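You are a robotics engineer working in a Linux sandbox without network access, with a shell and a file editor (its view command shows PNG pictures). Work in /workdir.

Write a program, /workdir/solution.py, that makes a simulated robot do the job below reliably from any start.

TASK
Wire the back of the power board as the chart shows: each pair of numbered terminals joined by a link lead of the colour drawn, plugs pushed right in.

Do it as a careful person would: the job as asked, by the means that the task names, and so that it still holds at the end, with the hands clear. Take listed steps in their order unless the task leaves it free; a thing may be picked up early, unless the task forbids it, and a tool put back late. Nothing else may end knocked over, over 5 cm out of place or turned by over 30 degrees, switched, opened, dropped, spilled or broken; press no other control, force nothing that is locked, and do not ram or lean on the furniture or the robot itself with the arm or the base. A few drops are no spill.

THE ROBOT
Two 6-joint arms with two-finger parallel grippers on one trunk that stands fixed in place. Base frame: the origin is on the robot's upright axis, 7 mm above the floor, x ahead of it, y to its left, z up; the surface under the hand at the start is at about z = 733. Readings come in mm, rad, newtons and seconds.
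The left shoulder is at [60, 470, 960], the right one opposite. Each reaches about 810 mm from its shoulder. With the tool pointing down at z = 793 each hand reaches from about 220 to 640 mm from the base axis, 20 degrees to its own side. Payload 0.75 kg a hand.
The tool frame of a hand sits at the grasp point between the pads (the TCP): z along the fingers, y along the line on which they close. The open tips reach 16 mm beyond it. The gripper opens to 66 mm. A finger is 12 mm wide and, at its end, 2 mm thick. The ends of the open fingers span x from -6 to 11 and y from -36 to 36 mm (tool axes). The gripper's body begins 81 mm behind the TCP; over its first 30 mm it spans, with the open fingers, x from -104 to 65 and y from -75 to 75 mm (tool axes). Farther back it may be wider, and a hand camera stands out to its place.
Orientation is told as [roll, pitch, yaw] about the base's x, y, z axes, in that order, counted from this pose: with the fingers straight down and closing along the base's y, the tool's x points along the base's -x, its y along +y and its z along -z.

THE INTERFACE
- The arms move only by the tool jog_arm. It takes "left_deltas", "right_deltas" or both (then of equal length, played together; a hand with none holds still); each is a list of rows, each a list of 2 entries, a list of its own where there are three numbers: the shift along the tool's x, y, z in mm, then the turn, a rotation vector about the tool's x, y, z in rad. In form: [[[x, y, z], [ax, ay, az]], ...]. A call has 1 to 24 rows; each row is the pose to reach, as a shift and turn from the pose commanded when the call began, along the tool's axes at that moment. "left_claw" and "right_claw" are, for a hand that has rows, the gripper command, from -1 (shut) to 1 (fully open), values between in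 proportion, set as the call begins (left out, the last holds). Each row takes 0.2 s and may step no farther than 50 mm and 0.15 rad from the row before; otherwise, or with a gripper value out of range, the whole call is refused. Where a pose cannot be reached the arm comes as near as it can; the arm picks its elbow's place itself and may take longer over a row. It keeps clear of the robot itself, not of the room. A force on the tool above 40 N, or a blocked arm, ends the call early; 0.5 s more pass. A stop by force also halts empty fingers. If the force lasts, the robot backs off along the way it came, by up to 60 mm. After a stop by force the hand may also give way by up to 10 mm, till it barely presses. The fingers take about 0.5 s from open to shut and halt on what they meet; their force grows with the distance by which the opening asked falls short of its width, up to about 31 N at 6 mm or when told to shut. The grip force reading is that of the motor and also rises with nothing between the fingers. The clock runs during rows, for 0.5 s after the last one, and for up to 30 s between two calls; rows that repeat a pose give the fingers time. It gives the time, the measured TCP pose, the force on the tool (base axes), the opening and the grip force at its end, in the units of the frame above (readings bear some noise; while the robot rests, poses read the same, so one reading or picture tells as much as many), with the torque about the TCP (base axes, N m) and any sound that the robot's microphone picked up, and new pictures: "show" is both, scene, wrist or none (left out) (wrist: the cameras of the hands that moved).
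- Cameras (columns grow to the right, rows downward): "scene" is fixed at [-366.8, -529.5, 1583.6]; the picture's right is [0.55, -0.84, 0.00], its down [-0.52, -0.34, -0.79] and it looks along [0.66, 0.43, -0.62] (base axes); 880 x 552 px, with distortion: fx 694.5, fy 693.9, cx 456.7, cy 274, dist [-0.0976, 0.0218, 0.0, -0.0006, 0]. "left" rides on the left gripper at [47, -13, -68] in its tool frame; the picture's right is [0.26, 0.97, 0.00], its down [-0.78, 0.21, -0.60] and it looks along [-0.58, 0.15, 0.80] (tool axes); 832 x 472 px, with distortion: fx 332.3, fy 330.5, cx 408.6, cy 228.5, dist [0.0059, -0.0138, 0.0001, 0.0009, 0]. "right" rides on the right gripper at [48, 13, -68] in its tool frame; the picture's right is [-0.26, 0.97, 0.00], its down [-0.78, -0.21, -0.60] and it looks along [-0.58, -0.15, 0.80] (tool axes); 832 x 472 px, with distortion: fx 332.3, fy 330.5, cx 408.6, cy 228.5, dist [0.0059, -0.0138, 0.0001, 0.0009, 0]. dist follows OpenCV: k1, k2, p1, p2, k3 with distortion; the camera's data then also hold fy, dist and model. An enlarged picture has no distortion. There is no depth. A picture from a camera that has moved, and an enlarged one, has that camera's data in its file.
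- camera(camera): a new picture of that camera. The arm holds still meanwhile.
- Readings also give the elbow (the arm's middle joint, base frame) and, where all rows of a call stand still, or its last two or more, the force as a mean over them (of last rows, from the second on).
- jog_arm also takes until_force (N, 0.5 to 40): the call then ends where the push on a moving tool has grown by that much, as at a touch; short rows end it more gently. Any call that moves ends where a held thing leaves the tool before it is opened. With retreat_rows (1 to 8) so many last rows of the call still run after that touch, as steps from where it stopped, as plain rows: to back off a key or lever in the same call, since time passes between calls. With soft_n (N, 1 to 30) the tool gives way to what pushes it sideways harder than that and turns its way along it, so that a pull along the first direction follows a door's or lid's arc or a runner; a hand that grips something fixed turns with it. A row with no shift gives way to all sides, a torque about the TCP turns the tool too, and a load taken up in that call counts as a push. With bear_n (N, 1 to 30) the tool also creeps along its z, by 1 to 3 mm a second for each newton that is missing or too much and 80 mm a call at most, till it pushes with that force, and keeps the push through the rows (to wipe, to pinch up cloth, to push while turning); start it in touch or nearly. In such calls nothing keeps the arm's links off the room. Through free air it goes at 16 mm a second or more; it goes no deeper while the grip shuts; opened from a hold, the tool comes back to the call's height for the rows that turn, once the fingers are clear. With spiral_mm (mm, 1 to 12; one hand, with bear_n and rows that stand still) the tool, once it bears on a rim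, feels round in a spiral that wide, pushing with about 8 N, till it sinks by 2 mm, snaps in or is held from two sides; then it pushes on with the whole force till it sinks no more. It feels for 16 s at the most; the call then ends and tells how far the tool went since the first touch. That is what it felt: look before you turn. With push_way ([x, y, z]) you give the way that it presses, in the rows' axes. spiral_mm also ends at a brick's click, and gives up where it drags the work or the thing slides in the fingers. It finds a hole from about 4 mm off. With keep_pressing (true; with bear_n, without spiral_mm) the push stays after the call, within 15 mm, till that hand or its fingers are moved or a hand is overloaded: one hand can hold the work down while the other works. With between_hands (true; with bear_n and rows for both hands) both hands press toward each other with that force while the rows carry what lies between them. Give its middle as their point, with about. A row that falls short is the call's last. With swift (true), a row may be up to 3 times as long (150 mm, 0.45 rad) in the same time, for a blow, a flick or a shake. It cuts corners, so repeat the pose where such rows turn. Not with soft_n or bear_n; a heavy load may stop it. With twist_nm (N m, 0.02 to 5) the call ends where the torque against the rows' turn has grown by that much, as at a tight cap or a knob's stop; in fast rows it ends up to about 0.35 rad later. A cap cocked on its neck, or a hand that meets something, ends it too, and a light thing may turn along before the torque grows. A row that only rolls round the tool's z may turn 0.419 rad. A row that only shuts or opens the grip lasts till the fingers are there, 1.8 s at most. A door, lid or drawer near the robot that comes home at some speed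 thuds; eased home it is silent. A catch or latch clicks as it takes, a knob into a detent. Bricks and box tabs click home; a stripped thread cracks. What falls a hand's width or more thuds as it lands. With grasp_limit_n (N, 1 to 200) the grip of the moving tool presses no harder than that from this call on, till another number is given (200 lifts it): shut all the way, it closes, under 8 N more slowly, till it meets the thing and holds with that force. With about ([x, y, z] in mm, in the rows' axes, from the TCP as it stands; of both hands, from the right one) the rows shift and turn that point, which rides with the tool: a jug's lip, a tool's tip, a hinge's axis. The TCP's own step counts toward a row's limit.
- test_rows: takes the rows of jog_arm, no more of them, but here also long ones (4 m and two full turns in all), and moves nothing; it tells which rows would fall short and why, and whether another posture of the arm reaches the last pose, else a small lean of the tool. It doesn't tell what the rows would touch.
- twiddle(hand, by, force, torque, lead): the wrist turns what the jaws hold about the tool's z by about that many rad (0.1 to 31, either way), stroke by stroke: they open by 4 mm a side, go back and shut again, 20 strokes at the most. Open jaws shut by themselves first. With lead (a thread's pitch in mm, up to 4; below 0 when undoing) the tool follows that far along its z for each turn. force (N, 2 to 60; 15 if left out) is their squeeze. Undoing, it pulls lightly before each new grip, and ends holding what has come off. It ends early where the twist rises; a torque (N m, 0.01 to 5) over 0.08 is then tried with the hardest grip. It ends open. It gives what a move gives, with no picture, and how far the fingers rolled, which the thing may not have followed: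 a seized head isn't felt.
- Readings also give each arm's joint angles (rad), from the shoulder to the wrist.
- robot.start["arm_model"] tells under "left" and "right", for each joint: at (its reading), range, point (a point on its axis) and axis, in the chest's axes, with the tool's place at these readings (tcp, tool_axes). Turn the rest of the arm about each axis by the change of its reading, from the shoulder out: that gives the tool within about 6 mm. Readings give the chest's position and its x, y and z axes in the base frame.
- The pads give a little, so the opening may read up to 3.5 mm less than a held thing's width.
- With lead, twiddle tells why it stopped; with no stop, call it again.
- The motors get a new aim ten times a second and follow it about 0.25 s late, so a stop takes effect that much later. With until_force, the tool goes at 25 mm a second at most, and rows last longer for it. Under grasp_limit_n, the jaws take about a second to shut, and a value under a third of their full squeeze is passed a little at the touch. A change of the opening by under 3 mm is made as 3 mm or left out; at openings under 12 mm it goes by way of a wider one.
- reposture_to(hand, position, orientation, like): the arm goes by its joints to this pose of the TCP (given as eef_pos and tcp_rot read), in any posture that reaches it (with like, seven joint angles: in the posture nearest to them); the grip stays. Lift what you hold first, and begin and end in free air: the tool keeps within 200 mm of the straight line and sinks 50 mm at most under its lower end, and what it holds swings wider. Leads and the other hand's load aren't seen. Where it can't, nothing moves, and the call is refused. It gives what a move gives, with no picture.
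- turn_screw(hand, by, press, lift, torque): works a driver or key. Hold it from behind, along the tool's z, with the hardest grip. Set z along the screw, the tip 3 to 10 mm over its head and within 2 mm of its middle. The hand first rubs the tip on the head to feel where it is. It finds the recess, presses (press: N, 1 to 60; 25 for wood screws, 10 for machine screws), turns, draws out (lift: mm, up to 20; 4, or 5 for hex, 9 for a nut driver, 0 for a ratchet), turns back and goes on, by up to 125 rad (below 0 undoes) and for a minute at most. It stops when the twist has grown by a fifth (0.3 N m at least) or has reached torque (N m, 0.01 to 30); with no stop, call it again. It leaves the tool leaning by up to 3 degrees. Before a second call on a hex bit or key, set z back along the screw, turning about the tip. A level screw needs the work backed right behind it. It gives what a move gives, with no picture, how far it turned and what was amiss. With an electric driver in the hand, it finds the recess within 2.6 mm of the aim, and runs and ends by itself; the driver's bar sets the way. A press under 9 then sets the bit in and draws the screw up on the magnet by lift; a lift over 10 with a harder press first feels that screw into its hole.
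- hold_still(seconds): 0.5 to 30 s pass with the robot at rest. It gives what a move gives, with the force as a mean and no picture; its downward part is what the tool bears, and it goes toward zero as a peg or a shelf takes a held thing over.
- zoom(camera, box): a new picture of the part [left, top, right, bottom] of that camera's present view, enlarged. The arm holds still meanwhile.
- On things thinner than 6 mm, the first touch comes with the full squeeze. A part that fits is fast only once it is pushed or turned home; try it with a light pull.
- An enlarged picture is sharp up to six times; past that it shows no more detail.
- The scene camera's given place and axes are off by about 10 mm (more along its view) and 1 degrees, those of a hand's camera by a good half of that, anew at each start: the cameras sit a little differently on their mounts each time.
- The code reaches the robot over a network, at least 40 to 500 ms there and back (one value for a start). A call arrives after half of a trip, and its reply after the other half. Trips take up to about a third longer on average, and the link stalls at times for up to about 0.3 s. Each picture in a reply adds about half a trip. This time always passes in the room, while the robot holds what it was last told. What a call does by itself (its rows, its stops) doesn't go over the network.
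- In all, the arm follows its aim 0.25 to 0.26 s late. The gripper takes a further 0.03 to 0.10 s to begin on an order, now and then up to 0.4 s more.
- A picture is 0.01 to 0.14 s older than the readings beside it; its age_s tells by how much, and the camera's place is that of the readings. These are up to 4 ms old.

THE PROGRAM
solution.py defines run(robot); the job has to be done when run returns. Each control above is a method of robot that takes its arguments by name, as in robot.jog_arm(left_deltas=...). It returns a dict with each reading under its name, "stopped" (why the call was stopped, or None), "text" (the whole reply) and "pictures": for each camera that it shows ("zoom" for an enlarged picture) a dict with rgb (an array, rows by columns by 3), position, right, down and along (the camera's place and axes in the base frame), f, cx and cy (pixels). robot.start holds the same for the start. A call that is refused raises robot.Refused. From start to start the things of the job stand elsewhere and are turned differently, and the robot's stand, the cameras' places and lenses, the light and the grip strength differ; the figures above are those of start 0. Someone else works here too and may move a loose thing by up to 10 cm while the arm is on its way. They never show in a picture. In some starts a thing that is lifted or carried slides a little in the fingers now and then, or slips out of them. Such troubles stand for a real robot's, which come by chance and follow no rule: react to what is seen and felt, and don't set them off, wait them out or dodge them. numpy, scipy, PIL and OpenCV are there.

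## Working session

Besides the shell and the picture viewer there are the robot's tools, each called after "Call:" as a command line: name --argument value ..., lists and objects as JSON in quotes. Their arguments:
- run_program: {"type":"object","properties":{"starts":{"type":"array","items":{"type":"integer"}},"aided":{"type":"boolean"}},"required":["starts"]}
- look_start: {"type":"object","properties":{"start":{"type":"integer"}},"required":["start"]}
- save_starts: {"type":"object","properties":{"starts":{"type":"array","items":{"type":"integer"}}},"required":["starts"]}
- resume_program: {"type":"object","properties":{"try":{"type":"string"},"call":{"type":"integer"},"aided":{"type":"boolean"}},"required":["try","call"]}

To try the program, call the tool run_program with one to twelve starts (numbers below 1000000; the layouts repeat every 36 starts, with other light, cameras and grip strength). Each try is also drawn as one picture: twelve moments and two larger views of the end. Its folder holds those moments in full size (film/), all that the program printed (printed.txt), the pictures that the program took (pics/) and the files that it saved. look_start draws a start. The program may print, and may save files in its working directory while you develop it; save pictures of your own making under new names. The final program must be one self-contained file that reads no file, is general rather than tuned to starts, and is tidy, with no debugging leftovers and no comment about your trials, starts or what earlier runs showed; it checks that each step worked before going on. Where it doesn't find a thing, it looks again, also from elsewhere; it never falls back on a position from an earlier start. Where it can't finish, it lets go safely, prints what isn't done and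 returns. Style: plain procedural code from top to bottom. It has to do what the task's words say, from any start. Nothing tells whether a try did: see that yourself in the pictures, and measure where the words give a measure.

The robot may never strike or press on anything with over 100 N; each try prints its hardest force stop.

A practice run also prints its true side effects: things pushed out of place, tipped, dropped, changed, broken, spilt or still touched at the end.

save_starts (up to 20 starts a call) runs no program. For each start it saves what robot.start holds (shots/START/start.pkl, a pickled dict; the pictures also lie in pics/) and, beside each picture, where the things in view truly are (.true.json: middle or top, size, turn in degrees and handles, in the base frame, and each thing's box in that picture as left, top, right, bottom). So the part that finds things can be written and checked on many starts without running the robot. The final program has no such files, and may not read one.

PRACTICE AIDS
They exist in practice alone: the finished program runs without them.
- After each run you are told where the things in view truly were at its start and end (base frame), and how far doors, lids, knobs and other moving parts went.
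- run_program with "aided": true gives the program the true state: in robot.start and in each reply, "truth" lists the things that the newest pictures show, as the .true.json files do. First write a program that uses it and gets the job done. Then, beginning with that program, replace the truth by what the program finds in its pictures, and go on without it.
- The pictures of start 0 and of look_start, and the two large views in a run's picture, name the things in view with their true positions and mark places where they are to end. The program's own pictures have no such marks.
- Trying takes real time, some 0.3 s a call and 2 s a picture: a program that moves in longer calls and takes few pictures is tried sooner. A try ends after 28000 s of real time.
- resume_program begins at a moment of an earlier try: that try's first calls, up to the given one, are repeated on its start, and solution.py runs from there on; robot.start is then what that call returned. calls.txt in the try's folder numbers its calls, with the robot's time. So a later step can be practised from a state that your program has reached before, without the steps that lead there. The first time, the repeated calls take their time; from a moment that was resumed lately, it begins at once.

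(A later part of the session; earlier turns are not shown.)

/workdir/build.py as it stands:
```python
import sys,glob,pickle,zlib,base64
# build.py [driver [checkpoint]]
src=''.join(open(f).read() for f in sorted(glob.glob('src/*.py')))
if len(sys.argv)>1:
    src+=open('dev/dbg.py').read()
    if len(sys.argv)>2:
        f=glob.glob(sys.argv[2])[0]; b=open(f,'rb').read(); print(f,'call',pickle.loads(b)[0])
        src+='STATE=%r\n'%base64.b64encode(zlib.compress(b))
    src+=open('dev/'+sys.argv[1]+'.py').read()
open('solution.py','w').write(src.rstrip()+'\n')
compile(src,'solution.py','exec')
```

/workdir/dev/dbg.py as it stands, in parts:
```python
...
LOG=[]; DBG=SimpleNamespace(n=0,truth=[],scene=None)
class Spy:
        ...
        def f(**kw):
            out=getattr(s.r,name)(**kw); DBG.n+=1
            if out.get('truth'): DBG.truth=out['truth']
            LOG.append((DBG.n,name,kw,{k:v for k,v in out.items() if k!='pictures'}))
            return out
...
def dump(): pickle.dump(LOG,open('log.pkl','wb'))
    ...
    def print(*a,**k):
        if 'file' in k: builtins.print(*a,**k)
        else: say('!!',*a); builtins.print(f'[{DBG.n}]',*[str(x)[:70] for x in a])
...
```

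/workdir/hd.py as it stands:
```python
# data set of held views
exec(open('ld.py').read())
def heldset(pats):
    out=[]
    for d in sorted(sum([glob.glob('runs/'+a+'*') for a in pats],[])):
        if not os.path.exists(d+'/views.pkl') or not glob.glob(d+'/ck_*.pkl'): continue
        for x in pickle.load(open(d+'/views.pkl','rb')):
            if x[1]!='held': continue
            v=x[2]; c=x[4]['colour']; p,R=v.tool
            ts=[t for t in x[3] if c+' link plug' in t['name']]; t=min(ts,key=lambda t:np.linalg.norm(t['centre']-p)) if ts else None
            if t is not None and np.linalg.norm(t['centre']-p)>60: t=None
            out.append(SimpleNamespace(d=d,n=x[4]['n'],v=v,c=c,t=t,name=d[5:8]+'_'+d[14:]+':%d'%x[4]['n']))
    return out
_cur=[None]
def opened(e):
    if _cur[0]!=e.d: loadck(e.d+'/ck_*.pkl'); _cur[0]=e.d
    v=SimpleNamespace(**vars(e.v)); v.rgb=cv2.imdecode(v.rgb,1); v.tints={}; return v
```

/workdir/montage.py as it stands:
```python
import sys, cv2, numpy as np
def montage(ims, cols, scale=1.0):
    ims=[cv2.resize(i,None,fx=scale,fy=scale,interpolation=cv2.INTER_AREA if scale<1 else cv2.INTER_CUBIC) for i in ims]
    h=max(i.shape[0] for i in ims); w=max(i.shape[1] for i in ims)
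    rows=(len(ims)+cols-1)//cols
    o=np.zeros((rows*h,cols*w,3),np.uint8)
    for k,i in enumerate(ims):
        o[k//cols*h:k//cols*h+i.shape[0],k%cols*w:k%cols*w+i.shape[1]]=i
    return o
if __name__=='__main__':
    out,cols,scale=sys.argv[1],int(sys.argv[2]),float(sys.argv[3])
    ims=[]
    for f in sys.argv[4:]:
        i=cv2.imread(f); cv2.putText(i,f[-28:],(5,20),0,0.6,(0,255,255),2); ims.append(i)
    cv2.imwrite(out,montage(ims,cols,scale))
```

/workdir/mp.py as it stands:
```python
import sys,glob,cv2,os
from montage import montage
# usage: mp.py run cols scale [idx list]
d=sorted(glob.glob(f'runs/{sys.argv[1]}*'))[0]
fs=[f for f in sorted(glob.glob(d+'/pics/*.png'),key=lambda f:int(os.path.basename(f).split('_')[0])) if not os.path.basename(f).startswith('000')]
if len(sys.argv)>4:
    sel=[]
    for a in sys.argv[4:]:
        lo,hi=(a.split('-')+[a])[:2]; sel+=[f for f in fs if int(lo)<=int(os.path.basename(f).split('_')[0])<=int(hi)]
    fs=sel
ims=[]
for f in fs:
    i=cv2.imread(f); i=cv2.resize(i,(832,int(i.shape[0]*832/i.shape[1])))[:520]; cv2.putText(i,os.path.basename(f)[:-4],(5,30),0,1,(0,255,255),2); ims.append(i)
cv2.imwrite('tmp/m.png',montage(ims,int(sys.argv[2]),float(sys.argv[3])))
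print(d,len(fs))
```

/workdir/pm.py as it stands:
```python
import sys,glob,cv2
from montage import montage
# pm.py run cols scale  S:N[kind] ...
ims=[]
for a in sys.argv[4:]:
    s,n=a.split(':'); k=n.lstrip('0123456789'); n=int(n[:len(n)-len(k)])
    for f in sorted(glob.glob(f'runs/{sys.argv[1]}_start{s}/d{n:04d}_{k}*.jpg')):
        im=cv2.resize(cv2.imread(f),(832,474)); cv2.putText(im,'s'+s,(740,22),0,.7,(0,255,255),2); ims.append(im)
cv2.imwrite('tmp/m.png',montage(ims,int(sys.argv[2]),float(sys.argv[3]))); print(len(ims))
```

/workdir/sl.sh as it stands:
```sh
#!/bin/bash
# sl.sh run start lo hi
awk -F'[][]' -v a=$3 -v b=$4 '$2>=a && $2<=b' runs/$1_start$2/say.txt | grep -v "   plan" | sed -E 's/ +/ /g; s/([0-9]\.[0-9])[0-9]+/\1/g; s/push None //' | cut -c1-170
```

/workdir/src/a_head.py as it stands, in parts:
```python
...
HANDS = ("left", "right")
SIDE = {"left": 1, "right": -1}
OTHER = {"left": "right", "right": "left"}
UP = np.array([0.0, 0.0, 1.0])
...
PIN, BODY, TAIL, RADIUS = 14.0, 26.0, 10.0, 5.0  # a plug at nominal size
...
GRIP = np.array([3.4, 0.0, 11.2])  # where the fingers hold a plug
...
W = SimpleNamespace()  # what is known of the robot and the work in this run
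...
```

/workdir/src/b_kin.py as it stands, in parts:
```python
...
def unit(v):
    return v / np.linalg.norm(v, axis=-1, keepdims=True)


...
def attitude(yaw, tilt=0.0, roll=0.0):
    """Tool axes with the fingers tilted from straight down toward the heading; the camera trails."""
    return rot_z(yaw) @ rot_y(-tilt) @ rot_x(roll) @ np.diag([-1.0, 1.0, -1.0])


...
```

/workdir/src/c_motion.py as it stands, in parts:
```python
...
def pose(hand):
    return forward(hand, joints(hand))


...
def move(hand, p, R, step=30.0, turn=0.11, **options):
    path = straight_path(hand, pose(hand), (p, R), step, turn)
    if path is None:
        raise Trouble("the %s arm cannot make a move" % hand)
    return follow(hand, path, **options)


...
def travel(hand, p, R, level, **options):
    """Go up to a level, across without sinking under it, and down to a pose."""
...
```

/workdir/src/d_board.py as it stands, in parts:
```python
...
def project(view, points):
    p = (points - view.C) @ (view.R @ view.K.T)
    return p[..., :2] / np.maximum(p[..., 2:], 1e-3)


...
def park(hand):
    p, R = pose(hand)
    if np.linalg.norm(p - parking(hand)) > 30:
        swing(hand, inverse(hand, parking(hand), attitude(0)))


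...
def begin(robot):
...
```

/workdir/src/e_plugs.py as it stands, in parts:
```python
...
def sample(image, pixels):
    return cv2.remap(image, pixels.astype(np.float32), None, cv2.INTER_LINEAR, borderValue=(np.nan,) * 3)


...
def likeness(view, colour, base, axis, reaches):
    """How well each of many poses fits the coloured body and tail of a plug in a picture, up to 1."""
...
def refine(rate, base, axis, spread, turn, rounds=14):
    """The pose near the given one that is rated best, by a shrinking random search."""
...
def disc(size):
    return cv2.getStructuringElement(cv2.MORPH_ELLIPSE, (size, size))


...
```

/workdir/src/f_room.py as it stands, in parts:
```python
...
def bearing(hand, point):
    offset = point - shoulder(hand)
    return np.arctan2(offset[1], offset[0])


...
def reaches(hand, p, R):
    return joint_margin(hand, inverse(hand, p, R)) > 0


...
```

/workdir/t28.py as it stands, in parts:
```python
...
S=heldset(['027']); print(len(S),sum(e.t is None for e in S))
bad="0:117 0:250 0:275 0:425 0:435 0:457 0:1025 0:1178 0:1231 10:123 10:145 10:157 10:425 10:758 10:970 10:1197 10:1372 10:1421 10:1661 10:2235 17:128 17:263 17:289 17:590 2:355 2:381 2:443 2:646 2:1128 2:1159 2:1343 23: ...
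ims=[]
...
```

View /workdir/tmp/m.png

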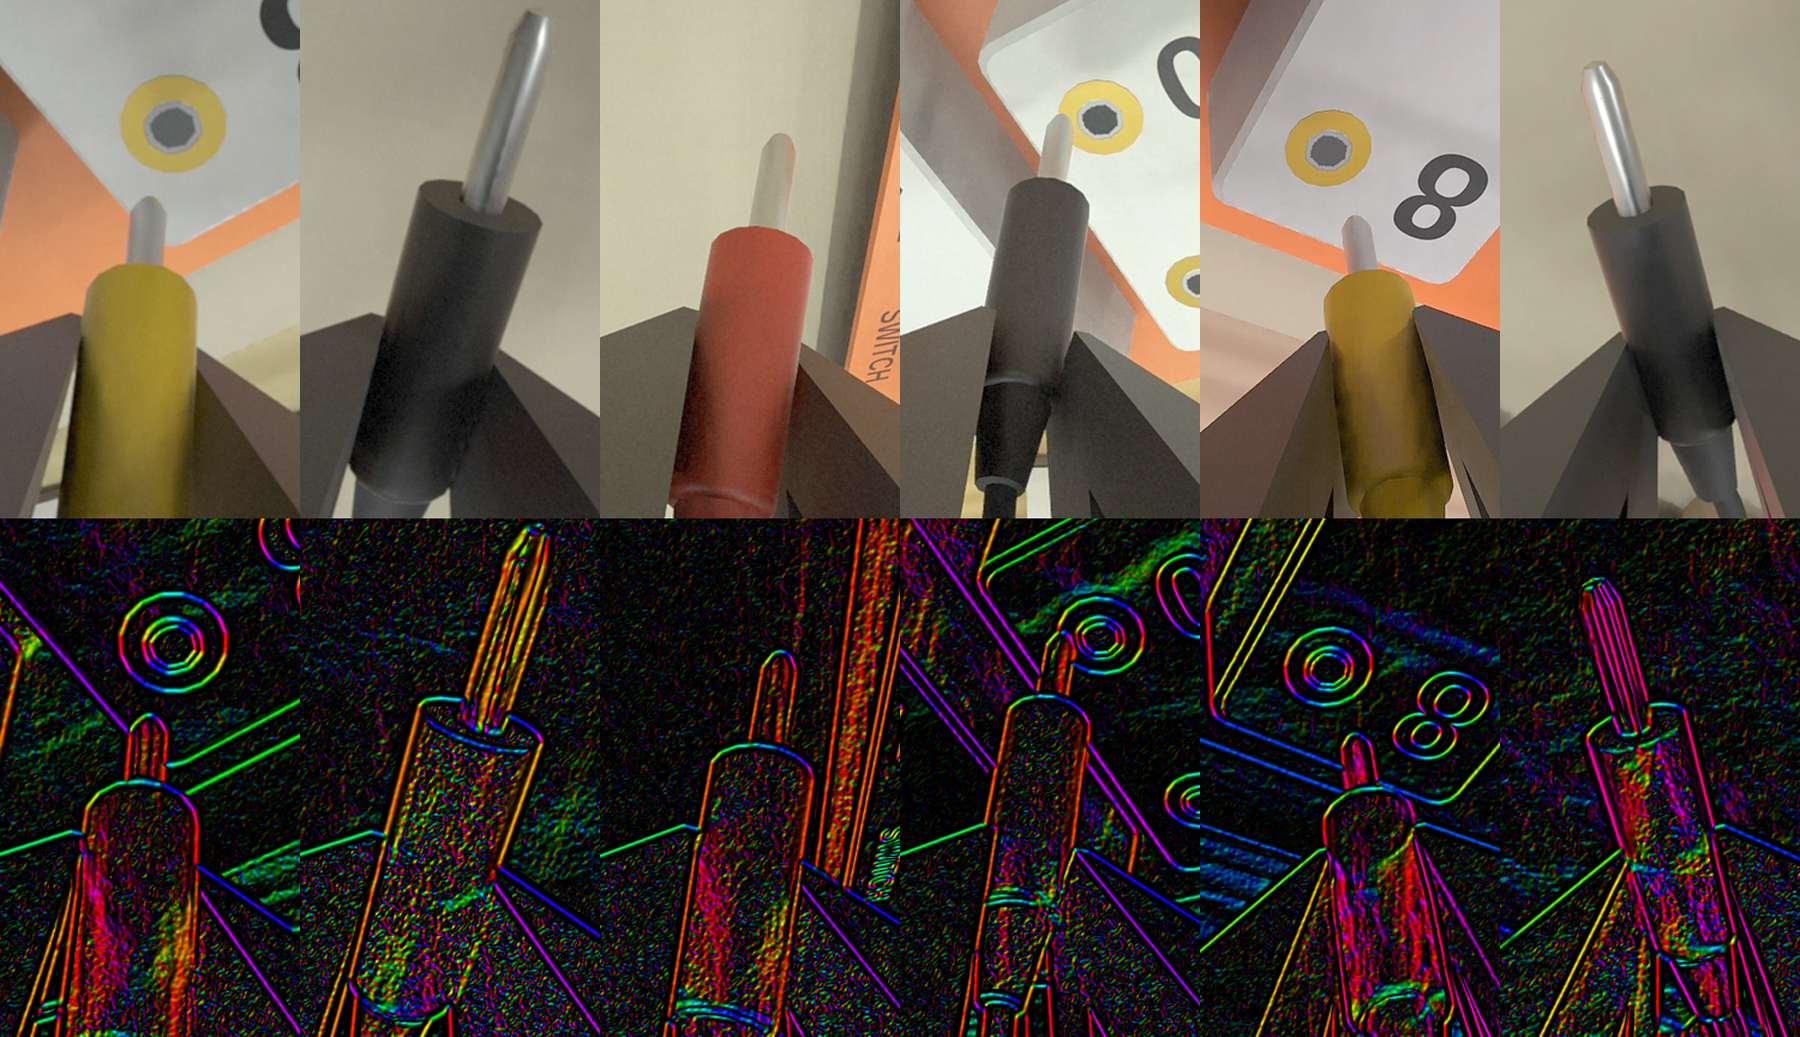

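```bash
cd /workdir && cat > newheld.py <<'E'
def edges(view, blur):
    """Each pixel's edge, as the cosine and sine of twice its direction, about as strong whatever its contrast."""
    if blur not in view.tints:
        if blur:
            view.tints[blur] = cv2.GaussianBlur(edges(view, 0), (0, 0), blur) * np.hypot(1, blur / 1.1)
        else:
            light = np.sqrt(view.rgb.astype(np.float32) + 10)
            down, right = np.gradient(cv2.GaussianBlur(light, (0, 0), 1.3), axis=(0, 1))
            slope = down - 1j * right
            field = (slope ** 2).sum(2)
            power = np.abs(field)
            field /= cv2.dilate(power, disc(5)) + NOISE * np.median(power) + SHADE * cv2.morphologyEx(power, cv2.MORPH_OPEN, disc(9))
            view.tints[0] = cv2.merge([field.real, field.imag])
    return view.tints[blur]
NOISE,SHADE,MISS=12,6,0.3

def contour(view, base, axis):
    """The edges that many plugs show: pixels of both ends of each short piece, and how plainly it shows."""
    sight = unit(base - view.C)
    across = unit(np.cross(axis, sight))
    frame = np.stack([axis, across, np.cross(axis, across)], 1) * W.board[4]
    slant = np.sum(axis * sight, 1, keepdims=True)
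    face = np.clip(-12 * slant, 0, 1)
    covered = 3.2 * slant / np.sqrt(1 - slant ** 2)
    quarter, pin = np.linspace(0, np.pi / 2, 6), np.linspace(0, PIN - 2, 11)
    lines = [(np.linspace(-BODY + 1, -8, 7), RADIUS, 0, 0.5), (np.linspace(-8, 0, 6), RADIUS, 0, 1),
             (0, RADIUS, quarter, 2 - 0.8 * face), (0, RADIUS, -0.7 * quarter, 2 * face),
             (-BODY + REAR, RADIUS - 0.2, quarter, 1), (pin, 1.75, 0, np.clip((pin[1:] - covered) / 1.2, 0, 1)),
             (PIN - np.array([2, 1, 0, 0, 0]), [1.75, 1.45, 1.1, 1.1, 1.1], [0, 0.1, 0.3, 0.9, np.pi / 2], 3)]
    starts, ends, weights = [], [], []
    for out, radius, angle, weight in lines:
        for side in (1, -1):
            points = np.stack(np.broadcast_arrays(out, side * np.cos(angle) * radius, np.sin(angle) * radius), 1)
            starts.append(points[:-1]), ends.append(points[1:]), weights.append(weight * np.ones((len(base), len(points) - 1)))
    starts, ends = (project(view, base[:, None] + np.concatenate(points) @ frame) for points in (starts, ends))
    return starts, ends, np.hstack(weights)

def traced(view, base, axis, blur=0):
    """How much of the contours of many plugs runs along edges, less what finds none; about 1 for a true pose."""
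    starts, ends, weights = contour(view, base, axis)
    x, y = np.moveaxis(ends - starts, 2, 0)
    found = sample(edges(view, blur), (starts + ends) / 2)
    length = np.hypot(x, y) + 1e-6
    along = (found[..., 0] * (x * x - y * y) + found[..., 1] * 2 * x * y) / length ** 2
    millimetre = view.K[0, 0] / np.linalg.norm(base - view.C, axis=1)
    return np.nansum(weights * length * (np.clip(along, 0, 0.9) - MISS), 1) / millimetre / 50

def held_plug(view, colour):
    """The pose, in the tool's frame, of the plug between the fingers."""
    p, R = view.tool

    def rate(blur):
        def rated(base, axis):
            off = np.cross(GRIP - base, axis)
            prior = - 0.004 * (np.sum((off / [0.7, 1.5, 0.7]) ** 2, 1) + (axis[:, 1] / 0.04) ** 2)
            base, axis = p + base @ R.T, axis @ R.T
            return prior + (LIKE if blur else LIKE0) * likeness(view, colour, base, axis, (1.0,)) + traced(view, base, axis, blur)
        return rated

    fits = []
    for middle in np.arange(0.2, 2.3, 0.2):
        angle, out, aside = np.mgrid[middle - 0.07:middle + 0.1:0.07, 0:28:0.7, -2:3:2.0].reshape(3, -1, 1)
        axes = np.hstack([np.sin(angle), 0 * angle, np.cos(angle)])
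        bases = GRIP + out * axes + aside * np.cross(axes, [0, 1, 0])
        first = rate(4)(bases, axes).argmax()
        fits.append(refine(rate(2), bases[first], axes[first], 0.7, [0.05, 0.025, 0.05], 5))
    fits = sorted(fits, key=lambda fit: -fit.score)[:4]
    held = max((refine(rate(0), fit.base, fit.axis, 0.35, 0.02, 10) for fit in fits), key=lambda fit: fit.score)
    held.tip, held.angle = held.base + W.board[4] * PIN * held.axis, np.arctan2(held.axis[0], held.axis[2])
    held.colour, held.view = colour, view
    return held
LIKE,LIKE0=1,0.5
def drawcont(im,v,base,axis,col=(0,255,255)):
    a,b,w=contour(v,base[None],axis[None])
    for s,e,k in zip(a[0],b[0],w[0]):
        if k>0.2: cv2.line(im,tuple(np.round(s*16).astype(int)),tuple(np.round(e*16).astype(int)),col,1,cv2.LINE_AA,4)
E
cat > t30.py <<'E'
exec(open('hd.py').read())
if os.path.exists('newheld.py'): exec(open('newheld.py').read())
cv2.setNumThreads(1)
S=heldset(sys.argv[1].split(','))
sel=sys.argv[2]
bad="0:117 0:250 0:275 0:425 0:435 0:457 0:1025 0:1178 0:1231 10:123 10:145 10:157 10:425 10:758 10:970 10:1197 10:1372 10:1421 10:1661 10:2235 17:128 17:263 17:289 17:590 2:355 2:381 2:443 2:646 2:1128 2:1159 2:1343 23:1058".split()
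S=[e for e in S if (e.name[4:] in bad if sel=='bad' else e.t is not None if sel=='all' else e.name[4:] in sel.split())]
for a in sys.argv[3:]: exec(a)
def one(e):
    v=opened(e); t0=time.process_time(); r=held_plug(v,e.c); p,R=v.tool; a=R@r.axis; err=np.degrees(np.arccos(-a[2]))-(e.t['tilt'] if e.t else np.nan)
    im=(255*(v.rgb/255)**.7).astype(np.uint8); drawcont(im,v,p+R@r.base,a); im=im[20:472,280:550].copy(); cv2.putText(im,e.name[4:]+' %.0f %.2f'%(err,r.score),(5,20),0,.7,(255,255,0),2)
    return dict(name=e.name,c=e.c,err=err,angle=np.degrees(r.angle),score=r.score,tr=traced(v,(p+R@r.base)[None],a[None])[0],t=time.process_time()-t0,im=im[...,::-1],off=np.cross(GRIP-r.base,r.axis),y=r.axis[1],tip=r.tip,hand=v.hand,tt=e.t['tilt'] if e.t else np.nan,base=r.base,axis=r.axis)
from multiprocessing import Pool
with Pool(2) as P: out=P.map(one,S)
pickle.dump(out,open('tmp/held.pkl','wb'))
for nm,f in(('low',lambda o:o['angle']<52),('high',lambda o:o['angle']>=52)):
    e=np.abs([o['err'] for o in out if f(o)]+[0]); print(nm,len(e),np.percentile(e,[50,75,90,95]),'>4:',(e>4).sum(),'>8:',(e>8).sum(),'score',np.percentile([o['score'] for o in out if f(o)]+[1],[2,10,50]))
print('t',np.mean([o['t'] for o in out]))
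out.sort(key=lambda o:-abs(o['err']))
cv2.imwrite('tmp/m.png',montage([o['im'] for o in out[:18]],9,.75))
E
export OMP_NUM_THREADS=1 OPENBLAS_NUM_THREADS=1; time python3 t30.py 027 bad
```

```text
multiprocessing.pool.RemoteTraceback: 
"""
Traceback (most recent call last):
  File "/workdir/t30.py", line 10, in one
    v=opened(e); t0=time.process_time(); r=held_plug(v,e.c); p,R=v.tool; a=R@r.axis; err=np.degrees(np.arccos(-a[2]))-(e.t['tilt'] if e.t else np.nan)
                                           ~~~~~~~~~^^^^^^^
  File "<string>", line 65, in held_plug
  File "<string>", line 57, in rated
  File "<string>", line 40, in traced
  File "<string>", line 28, in contour
NameError: name 'REAR' is not defined
"""

The above exception was the direct cause of the following exception:

Traceback (most recent call last):
  File "/workdir/t30.py", line 14, in <module>
    with Pool(2) as P: out=P.map(one,S)
                           ~~~~~^^^^^^^
NameError: name 'REAR' is not defined

real	0m0.570s
user	0m0.474s
sys	0m0.172s
```

View /workdir/tmp/m.png

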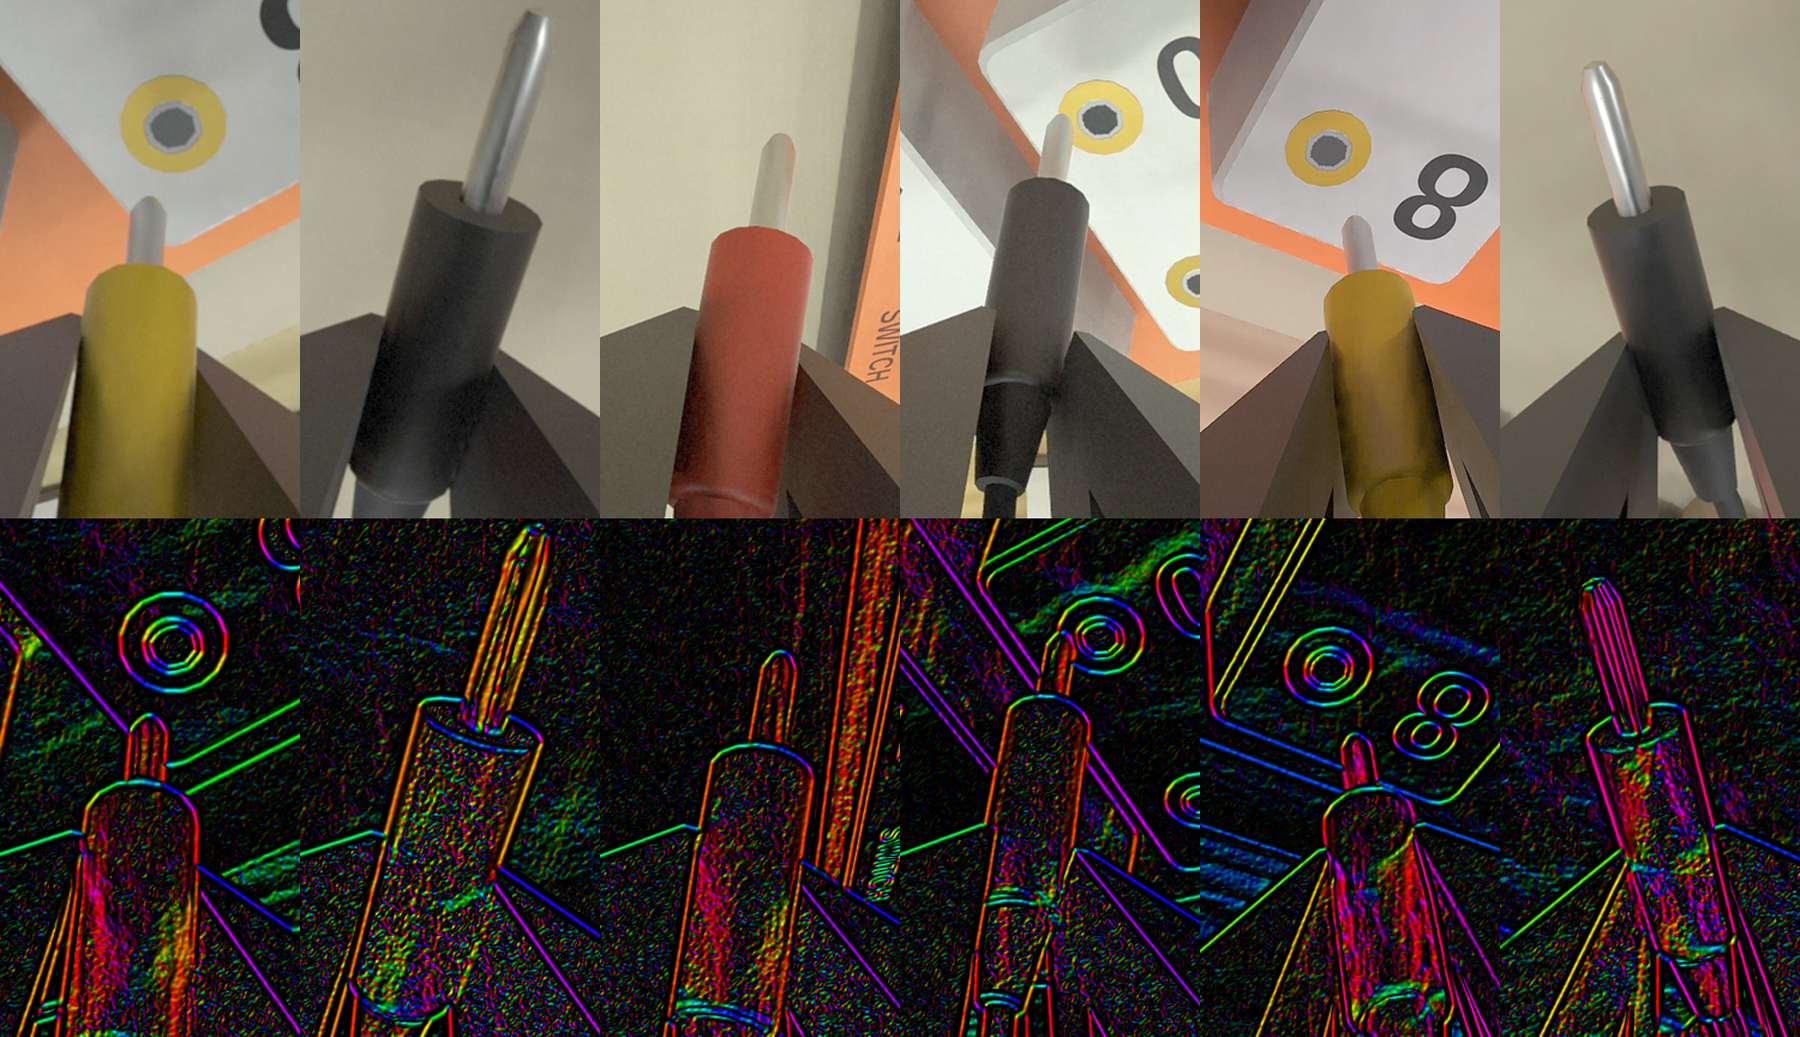

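```bash
cd /workdir && echo "REAR=0.4" >> newheld.py; export OMP_NUM_THREADS=1 OPENBLAS_NUM_THREADS=1; time python3 t30.py 027 bad
```

```text
low 15 [ 0.67  1.09  3.23 20.31] >4: 2 >8: 1 score [0.07 0.17 0.54]
high 19 [0.33 0.71 1.5  8.77] >4: 1 >8: 1 score [0.42 0.49 0.68]
t 0.5732918630000001
real	0m10.173s
user	0m18.748s
sys	0m0.326s
```

```bash
cd /workdir && export OMP_NUM_THREADS=1 OPENBLAS_NUM_THREADS=1; time python3 t30.py 027 all
```

```text
low 233 [0.45 0.77 1.18 1.77] >4: 5 >8: 3 score [0.19 0.45 0.64]
high 139 [0.29 0.65 1.02 2.4 ] >4: 6 >8: 4 score [0.31 0.5  0.71]
t 0.49627517605135124
real	1m34.813s
user	3m3.493s
sys	0m2.645s
```

View /workdir/tmp/m.png

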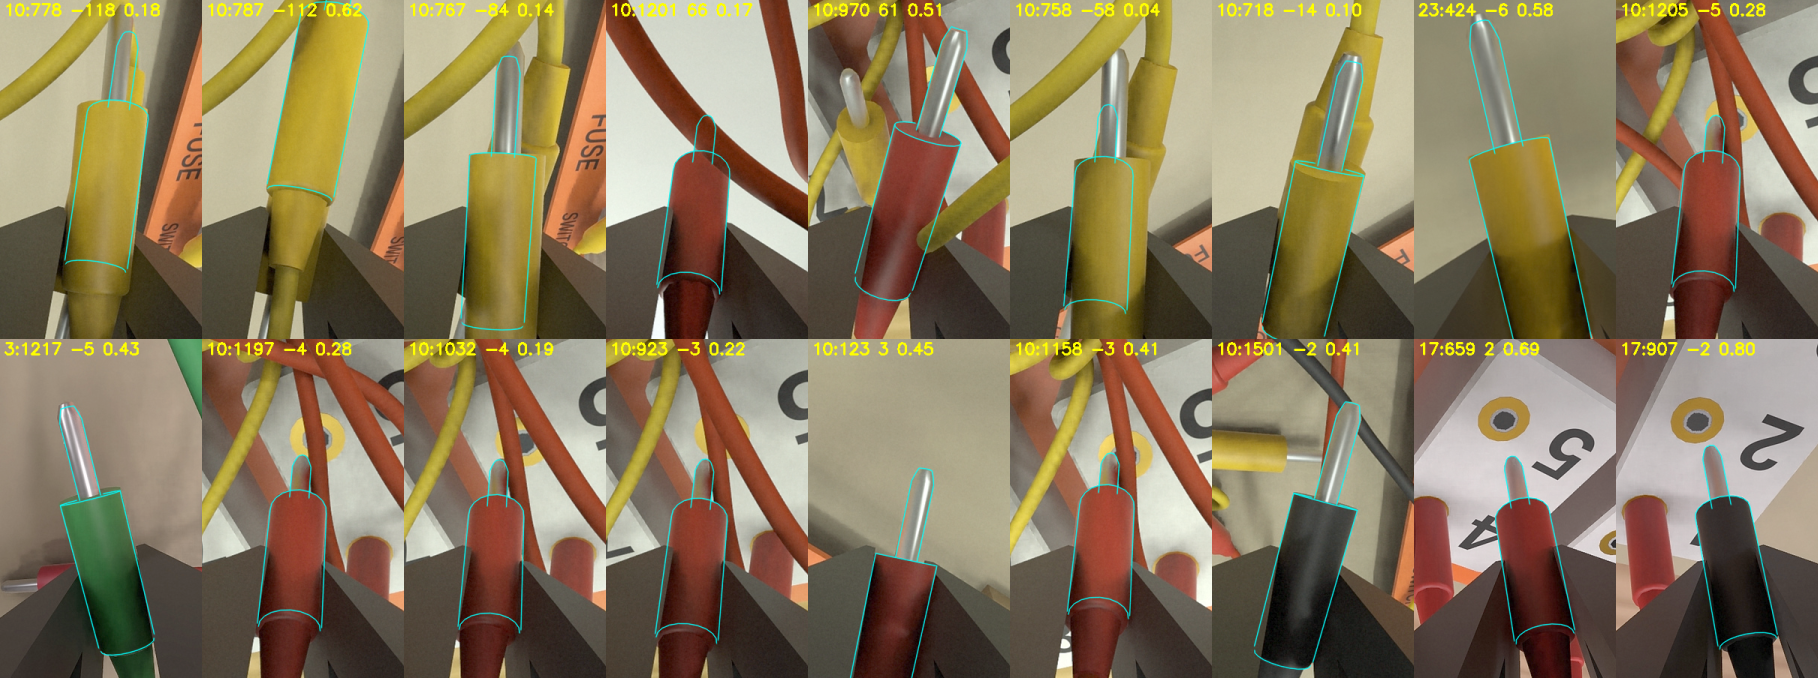

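```bash
cd /workdir && python3 - <<'E'
import glob,re
# last survey + inspect before each picking failure
out=[]
for s,ns in ((0,(373,708,820,836,848,871)),(2,(114,127,1223)),(3,(484,)),(10,(250,)),(17,(132,)),(23,(252,))):
    fs=sorted(glob.glob(f'runs/027_start{s}/d*.jpg'))
    for n in ns:
        for k in('survey','inspect'):
            c=[f for f in fs if k in f and int(f.split('/d')[-1][:4])<=n][-1]; out.append(f"{s}:{int(c.split('/d')[-1][:4])}{k}")
open('tmp/a.txt','w').write(' '.join(dict.fromkeys(out)))
E
python3 pm.py 027 4 0.56 $(cat tmp/a.txt | cut -d' ' -f1-24)
```

```text
24
```

View /workdir/tmp/m.png

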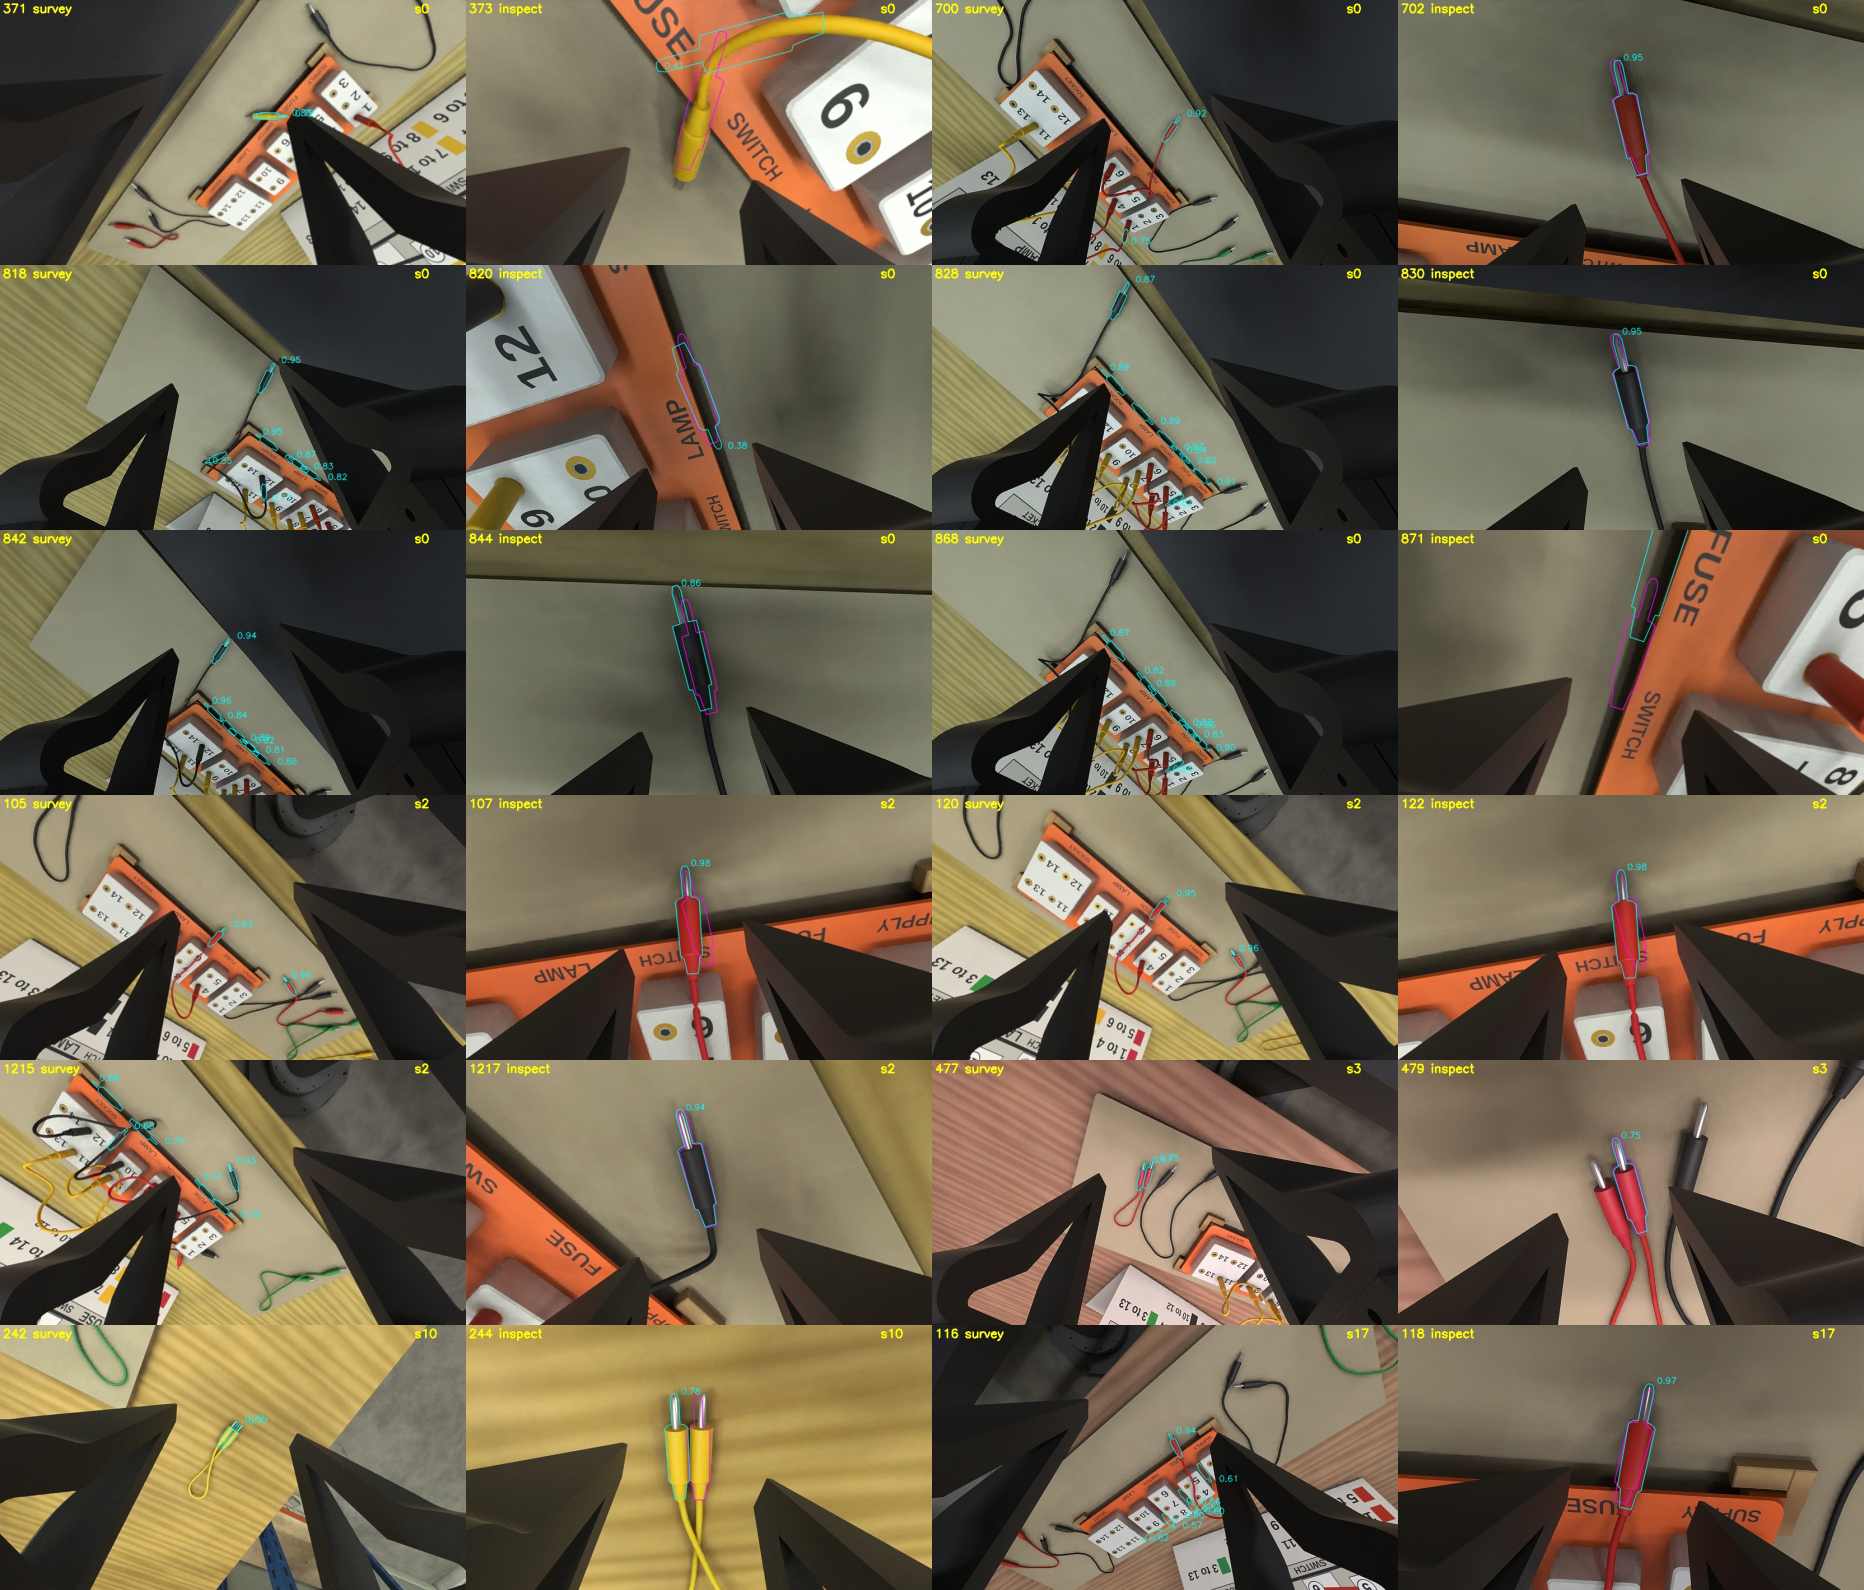

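```bash
cd /workdir && for a in "0 702 708" "0 830 836" "2 107 114" "2 1217 1223" "3 479 484" "10 244 250" "17 118 132"; do echo "-- $a"; ./sl.sh 027 $a; done; sed -n '706,708p' runs/027_start0/calls.txt | cut -c1-400
```

```text
-- 0 702 708
[702] inspect [-139.0 28.8 -34.9] [-0.9 -0.3 -0. ] 0.9 moved [ 0.1 0.7 -0. ]
[703] at [-128.9 31.9 -41.8] miss [ 0.2 -0.7 -0.1] F [0.1, 0.1, 1.6] w 20.1
[704] at [-129.6 30.0 -47.0] miss [-0.4 -2.6 -3.3] F [-3.1, -8.9, 1.9] w 20.1
[705] at [-128.8 32.0 -46.5] miss [ 0.3 -0.6 -2.8] F [3.7, 9.7, -3.0] w 20.1
[706] at [-129.0 32.6 -55.8] miss [ 0.1 -0.0 2.8] push [0. 0. 0.] F [1.1, 1.4, 2.6] w 20.1
[707] at [-128.5 33.6 -49.7] miss [0.5 1.0 5.5] push [0. 0. 0.] F [4.0, 13.4, -2.8] w 20.1
[708] !! Socket 5: the right hand lost its plug
-- 0 830 836
[830] inspect [-161.6 -196.2 -34.6 ] [-0.9 -0.3 0.0] 0.9 moved [0.0 0.5 0.3]
[831] at [-152.3 -192.7 -42.2] miss [-1.0 0.1 0.1] F [-0.2, 0.4, 3.4] w 20.1
[832] at [-150.2 -191.4 -43.6] miss [1.0 1.5 0.6] F [-2.5, -3.9, 1.3] w 20.1
[833] at [-149.9 -192.5 -44.6] miss [ 1.3 0.4 -0.2] F [1.4, 4.1, -3.1] w 20.1
[834] at [-151.5 -192.4 -53.9] miss [-0.1 0.5 5.3] push [0. 0. 0.] F [0.6, 1.5, 2.5] w 20.1
[835] at [-153.0 -195.1 -48.5] miss [-1.5 -2.8 4.8] push [0. 0. 0.] F [-0.1, 1.1, -4.4] w 20.1
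[836] !! Socket 10: the right hand lost its plug
-- 2 107 114
[107] inspect [-81.4 41.2 -20.0] [-0.9 0.2 -0.0] 0.9 moved [-6.6 -0.3 13.5]
[108] at [-90.5 40.3 -24.0] miss [-0.6 1.0 1.6 ] F [1.6, 0.2, 2.7] w 20.0
[109] at [-90.6 38.6 -30.1] miss [-1.0 -0.5 -2.4] F [-3.9, -3.6, 1.7] w 20.0
[110] at [-88.5 39.9 -31. ] miss [ 1.2 0.2 -3.3] F [8.4, 7.9, -2.5] w 20.0
[111] at [-90.1 42.0 -42.2] miss [0.0 2.7 0.3] push [0. 0. 0.] F [0.5, 0.5, 2.0] w 20.0
[112] at [-88.3 41.9 -43.4 ] miss [1.7 2.2 2.2] push [0. 0. 0.] F [-2.6, -3.1, 1.9] w 20.0
[113] at [-88.4 42.0 -42.2 ] miss [-0.0 0.1 0.6] push [0. 0. 0.] F [6.8, 7.6, -3.0] w 20.0
[114] !! Socket 1: the right hand lost its plug
-- 2 1217 1223
[1217] inspect [-122.3 87.7 -35.0] [-0.5 -0.8 -0.0] 0.9 moved [ 0.1 -0.6 -0.4]
[1218] at [-111.8 89.4 -42.7] miss [-2. -0.1 -3.4] F [-3.3, -4.3, 2.9] w 19.6
[1219] at [-109.7 89.6 -44.1] miss [ 0.1 -0.3 -2.8] F [9.3, 12.3, -4.4] w 19.6
[1220] at [-111.1 90.1 -43.2] miss [-1.1 0.4 -1.9] F [9.2, 12.4, -2.9] w 19.6
[1221] at [-108.6 91.5 -52.7] miss [1.4 1.3 3.5] push [0. 0. 0.] F [-6.8, -8.3, 2.4] w 19.6
[1222] at [-108.3 93.2 -49.5] miss [0.6 1.7 2.5] push [0. 0. 0.] F [7.5, 9.5, -3.7] w 19.6
[1223] !! Socket 2: the right hand lost its plug
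-- 3 479 484
[479] inspect [-105.5 -288.5 -35.7] [-0.9 -0.1 0.0] 0.7 moved [ 1.2 -0.4 -0.9]
[480] at [-115.5 -278.1 -40.8] miss [-0.2 0.1 0.1] F [1.5, 1.3, 1.8] w 20.0
[481] at [-116.0 -278.3 -43.4] miss [-0.8 -0.0 -0.4] F [-1.8, -1.6, 0.3] w 20.0
[482] at [-115.6 -276.6 -52.5] miss [-0.4 1.6 5.4] push [0. 0. 0.] F [-3.6, -1.3, 16.3] w 20.0
[483] at [-114.5 -275.9 -50.1] miss [1.0 0.6 1.7] push [0. 0. 0.] F [4.1, 2.6, -3.1] w 20.0
[484] !! Socket 5: the right hand lost its plug
-- 10 244 250
[244] inspect [ 44.4 565.8 -45.1] [-1. 0.0 0.0] 0.7 moved [-2.4 -9.0 1.4]
[245] at [ 28.1 538.1 -48.9] miss [ 0.0 -0.7 0.6] F [1.9, 1.3, 2.3] w 19.6
[246] at [ 28.2 537.8 -52.2] miss [ 0.1 -1.0 -0.6] F [1.9, -0.2, 3.2] w 19.6
[247] at [ 27.6 538.3 -53.8] miss [-0.4 -0.5 -2.2] F [8.0, 1.5, -3.3] w 19.6
[248] at [ 29.6 540.7 -61.5] miss [1.4 1.9 5.0] push [0. 0. 0.] F [-7.7, -2.1, 7.7] w 19.6
[249] at [ 30.7 541.3 -59.4] miss [1.0 0.6 1.4] push [0. 0. 0.] F [5.4, 1.6, -4.5] w 19.6
[250] !! Socket 8: the left hand lost its plug
-- 17 118 132
[118] inspect [-88.8 104.1 -25.2 ] [-0.9 0.2 -0.0] 0.9 moved [-4.1 0.8 9.1]
[119] at [-83.2 97.3 -29.2] miss [0.0 0.0 1.3] F [-4.0, 5.0, 1.3] w 18.0
[120] at [-83.4 98.2 -33.2] miss [-0.1 0.8 -0.6] F [-3.5, 4.4, 1.2] w 18.0
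[121] at [-82.9 97.9 -47.0] miss [0.3 0.6 0.5] push [0. 0. 0.] F [-0.5, 0.7, 2.0] w 18.0
[122] at [-84.0 97.1 -50.1] miss [-0.7 -0.1 0.4] push [0. 0. 0.] F [0.3, -1.7, 2.1] w 18.0
[123] at [-84.9 99.0 -56.5] miss [-1.5 1.8 -2.8] push [0. 0. 0.] F [-4.2, 4.7, 2.2] w 18.0
[124] at [-81.7 95.4 -53.1] miss [ 1.4 -2. 2.5 ] push [0. 0. 0.] F [-6.7, 10.6, 1.4] w 18.0
[125] at [-83.2 96.3 -54.8] miss [-1.4 1.0 -2.3] push [0. 0. 0.] F [9.7, -12.1, -4.3] w 18.0
[127] at [-84.2 97.9 -5.3] miss [ 0.0 0.2 -2.7] F [2.3, -1.4, -3.0] w 7.9
[127] picked True w 7.9
[128] held angle 28 y 2.8 out 7.3 tip [11.9 1.1 30.0] 0.8 w 7.9 world y72 t28 truth[408.0, -5.0, 821.0] y-93.0 t61
[128] swivel to 25 (0,)
[130] at [-92.0 126.6 -18.7] miss [-1.2 1.3 0.3] F [0.5, -2.0, 2.2] w 7.9
[131] at [-66.9 124.2 -29.2] miss [ 0.1 -1.2 1.3 ] F [-4.6, 4.0, 2.3] w 7.9
[132] at [-64.3 121.8 -33.0] miss [ 0.3 -3.5 5.1] F [-5.8, 5.1, 8.4] w 7.9
[132] !! Socket 4: something is in the left hand's way
706 1009.4 s jog_arm
707 1010.2 s jog_arm
708 1011.5 s jog_arm
```

```bash
cd /workdir && ls -la runs/*/log.pkl | awk '{print $5,$9}'; grep -l "moment" t*.py st*.py lg.py mp.py; cat lg.py | head -40
```

```text
59031 runs/003_start0/log.pkl
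96099 runs/004_start1/log.pkl
100096 runs/005_start1/log.pkl
199139 runs/006_start1/log.pkl
197411 runs/006_start12/log.pkl
197071 runs/006_start29/log.pkl
68063 runs/008_start1/log.pkl
179386 runs/009_start1/log.pkl
110834 runs/010_start1/log.pkl
36655 runs/011_start1/log.pkl
155591 runs/012_start1/log.pkl
130327 runs/013_start1/log.pkl
55411 runs/014_start1/log.pkl
30952 runs/016_start1/log.pkl
119415 runs/018_start1/log.pkl
95177 runs/019_start1/log.pkl
60993 runs/020_start1/log.pkl
71035 runs/021_start1/log.pkl
t11.py
import pickle,sys,glob
d=sorted(glob.glob(f'runs/{sys.argv[1]}*'))[0]; h=sys.argv[2]
for i,(tag,r) in enumerate(pickle.load(open(d+'/log.pkl','rb'))):
    if h+'_eef_pos' in r:
        extra=[l for l in r['text'].split('\n') if not l.startswith(('time','left_','right_','chest','left joints','right joints'))]
        print(i,tag,r['time'],r[h+'_eef_pos'],r[h+'_joint angles'],extra)
```

```bash
cd /workdir && cat > dev/e16.py <<'E'
def run(robot):
    begin(Spy(robot)); rng=np.random.default_rng(int(abs(robot.start['left_eef_pos'][0])*10))
    for hand in HANDS:
        park(OTHER[hand]); n=0
        while n<16:
            p=rng.uniform([230,-100,880],[500,450,900])*[1,SIDE[hand],1]
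            R=attitude(bearing(hand,p)+rng.uniform(-1.2,1.2),rng.uniform(.3,.8)) if n%2 else attitude(rng.uniform(-2,2),rng.uniform(-.1,.2))
            if not reaches(hand,p,R) or not reaches(hand,p-55*R[:,2],R): continue
            n+=1
            try:
                travel(hand,p-55*R[:,2],R,950)
                move(hand,p-17*R[:,2],R,step=15)
                for k in range(5):
                    move(hand,p-15*R[:,2]+rng.normal(size=3)*rng.choice([.5,1.5,4]),R,step=rng.choice([2,30]))
                    if rng.uniform()<.15: W.reading=W.robot.hold_still(seconds=2)
                move(hand,p,R,step=4,push=0*UP)
            except Trouble as t: print(t)
    pickle.dump(({k:v for k,v in robot.start.items() if k!='pictures'},LOG),open('log.pkl','wb')); print(LOG[-1][3]['text'])
E
python3 build.py e16
```

```text
(no output)
```

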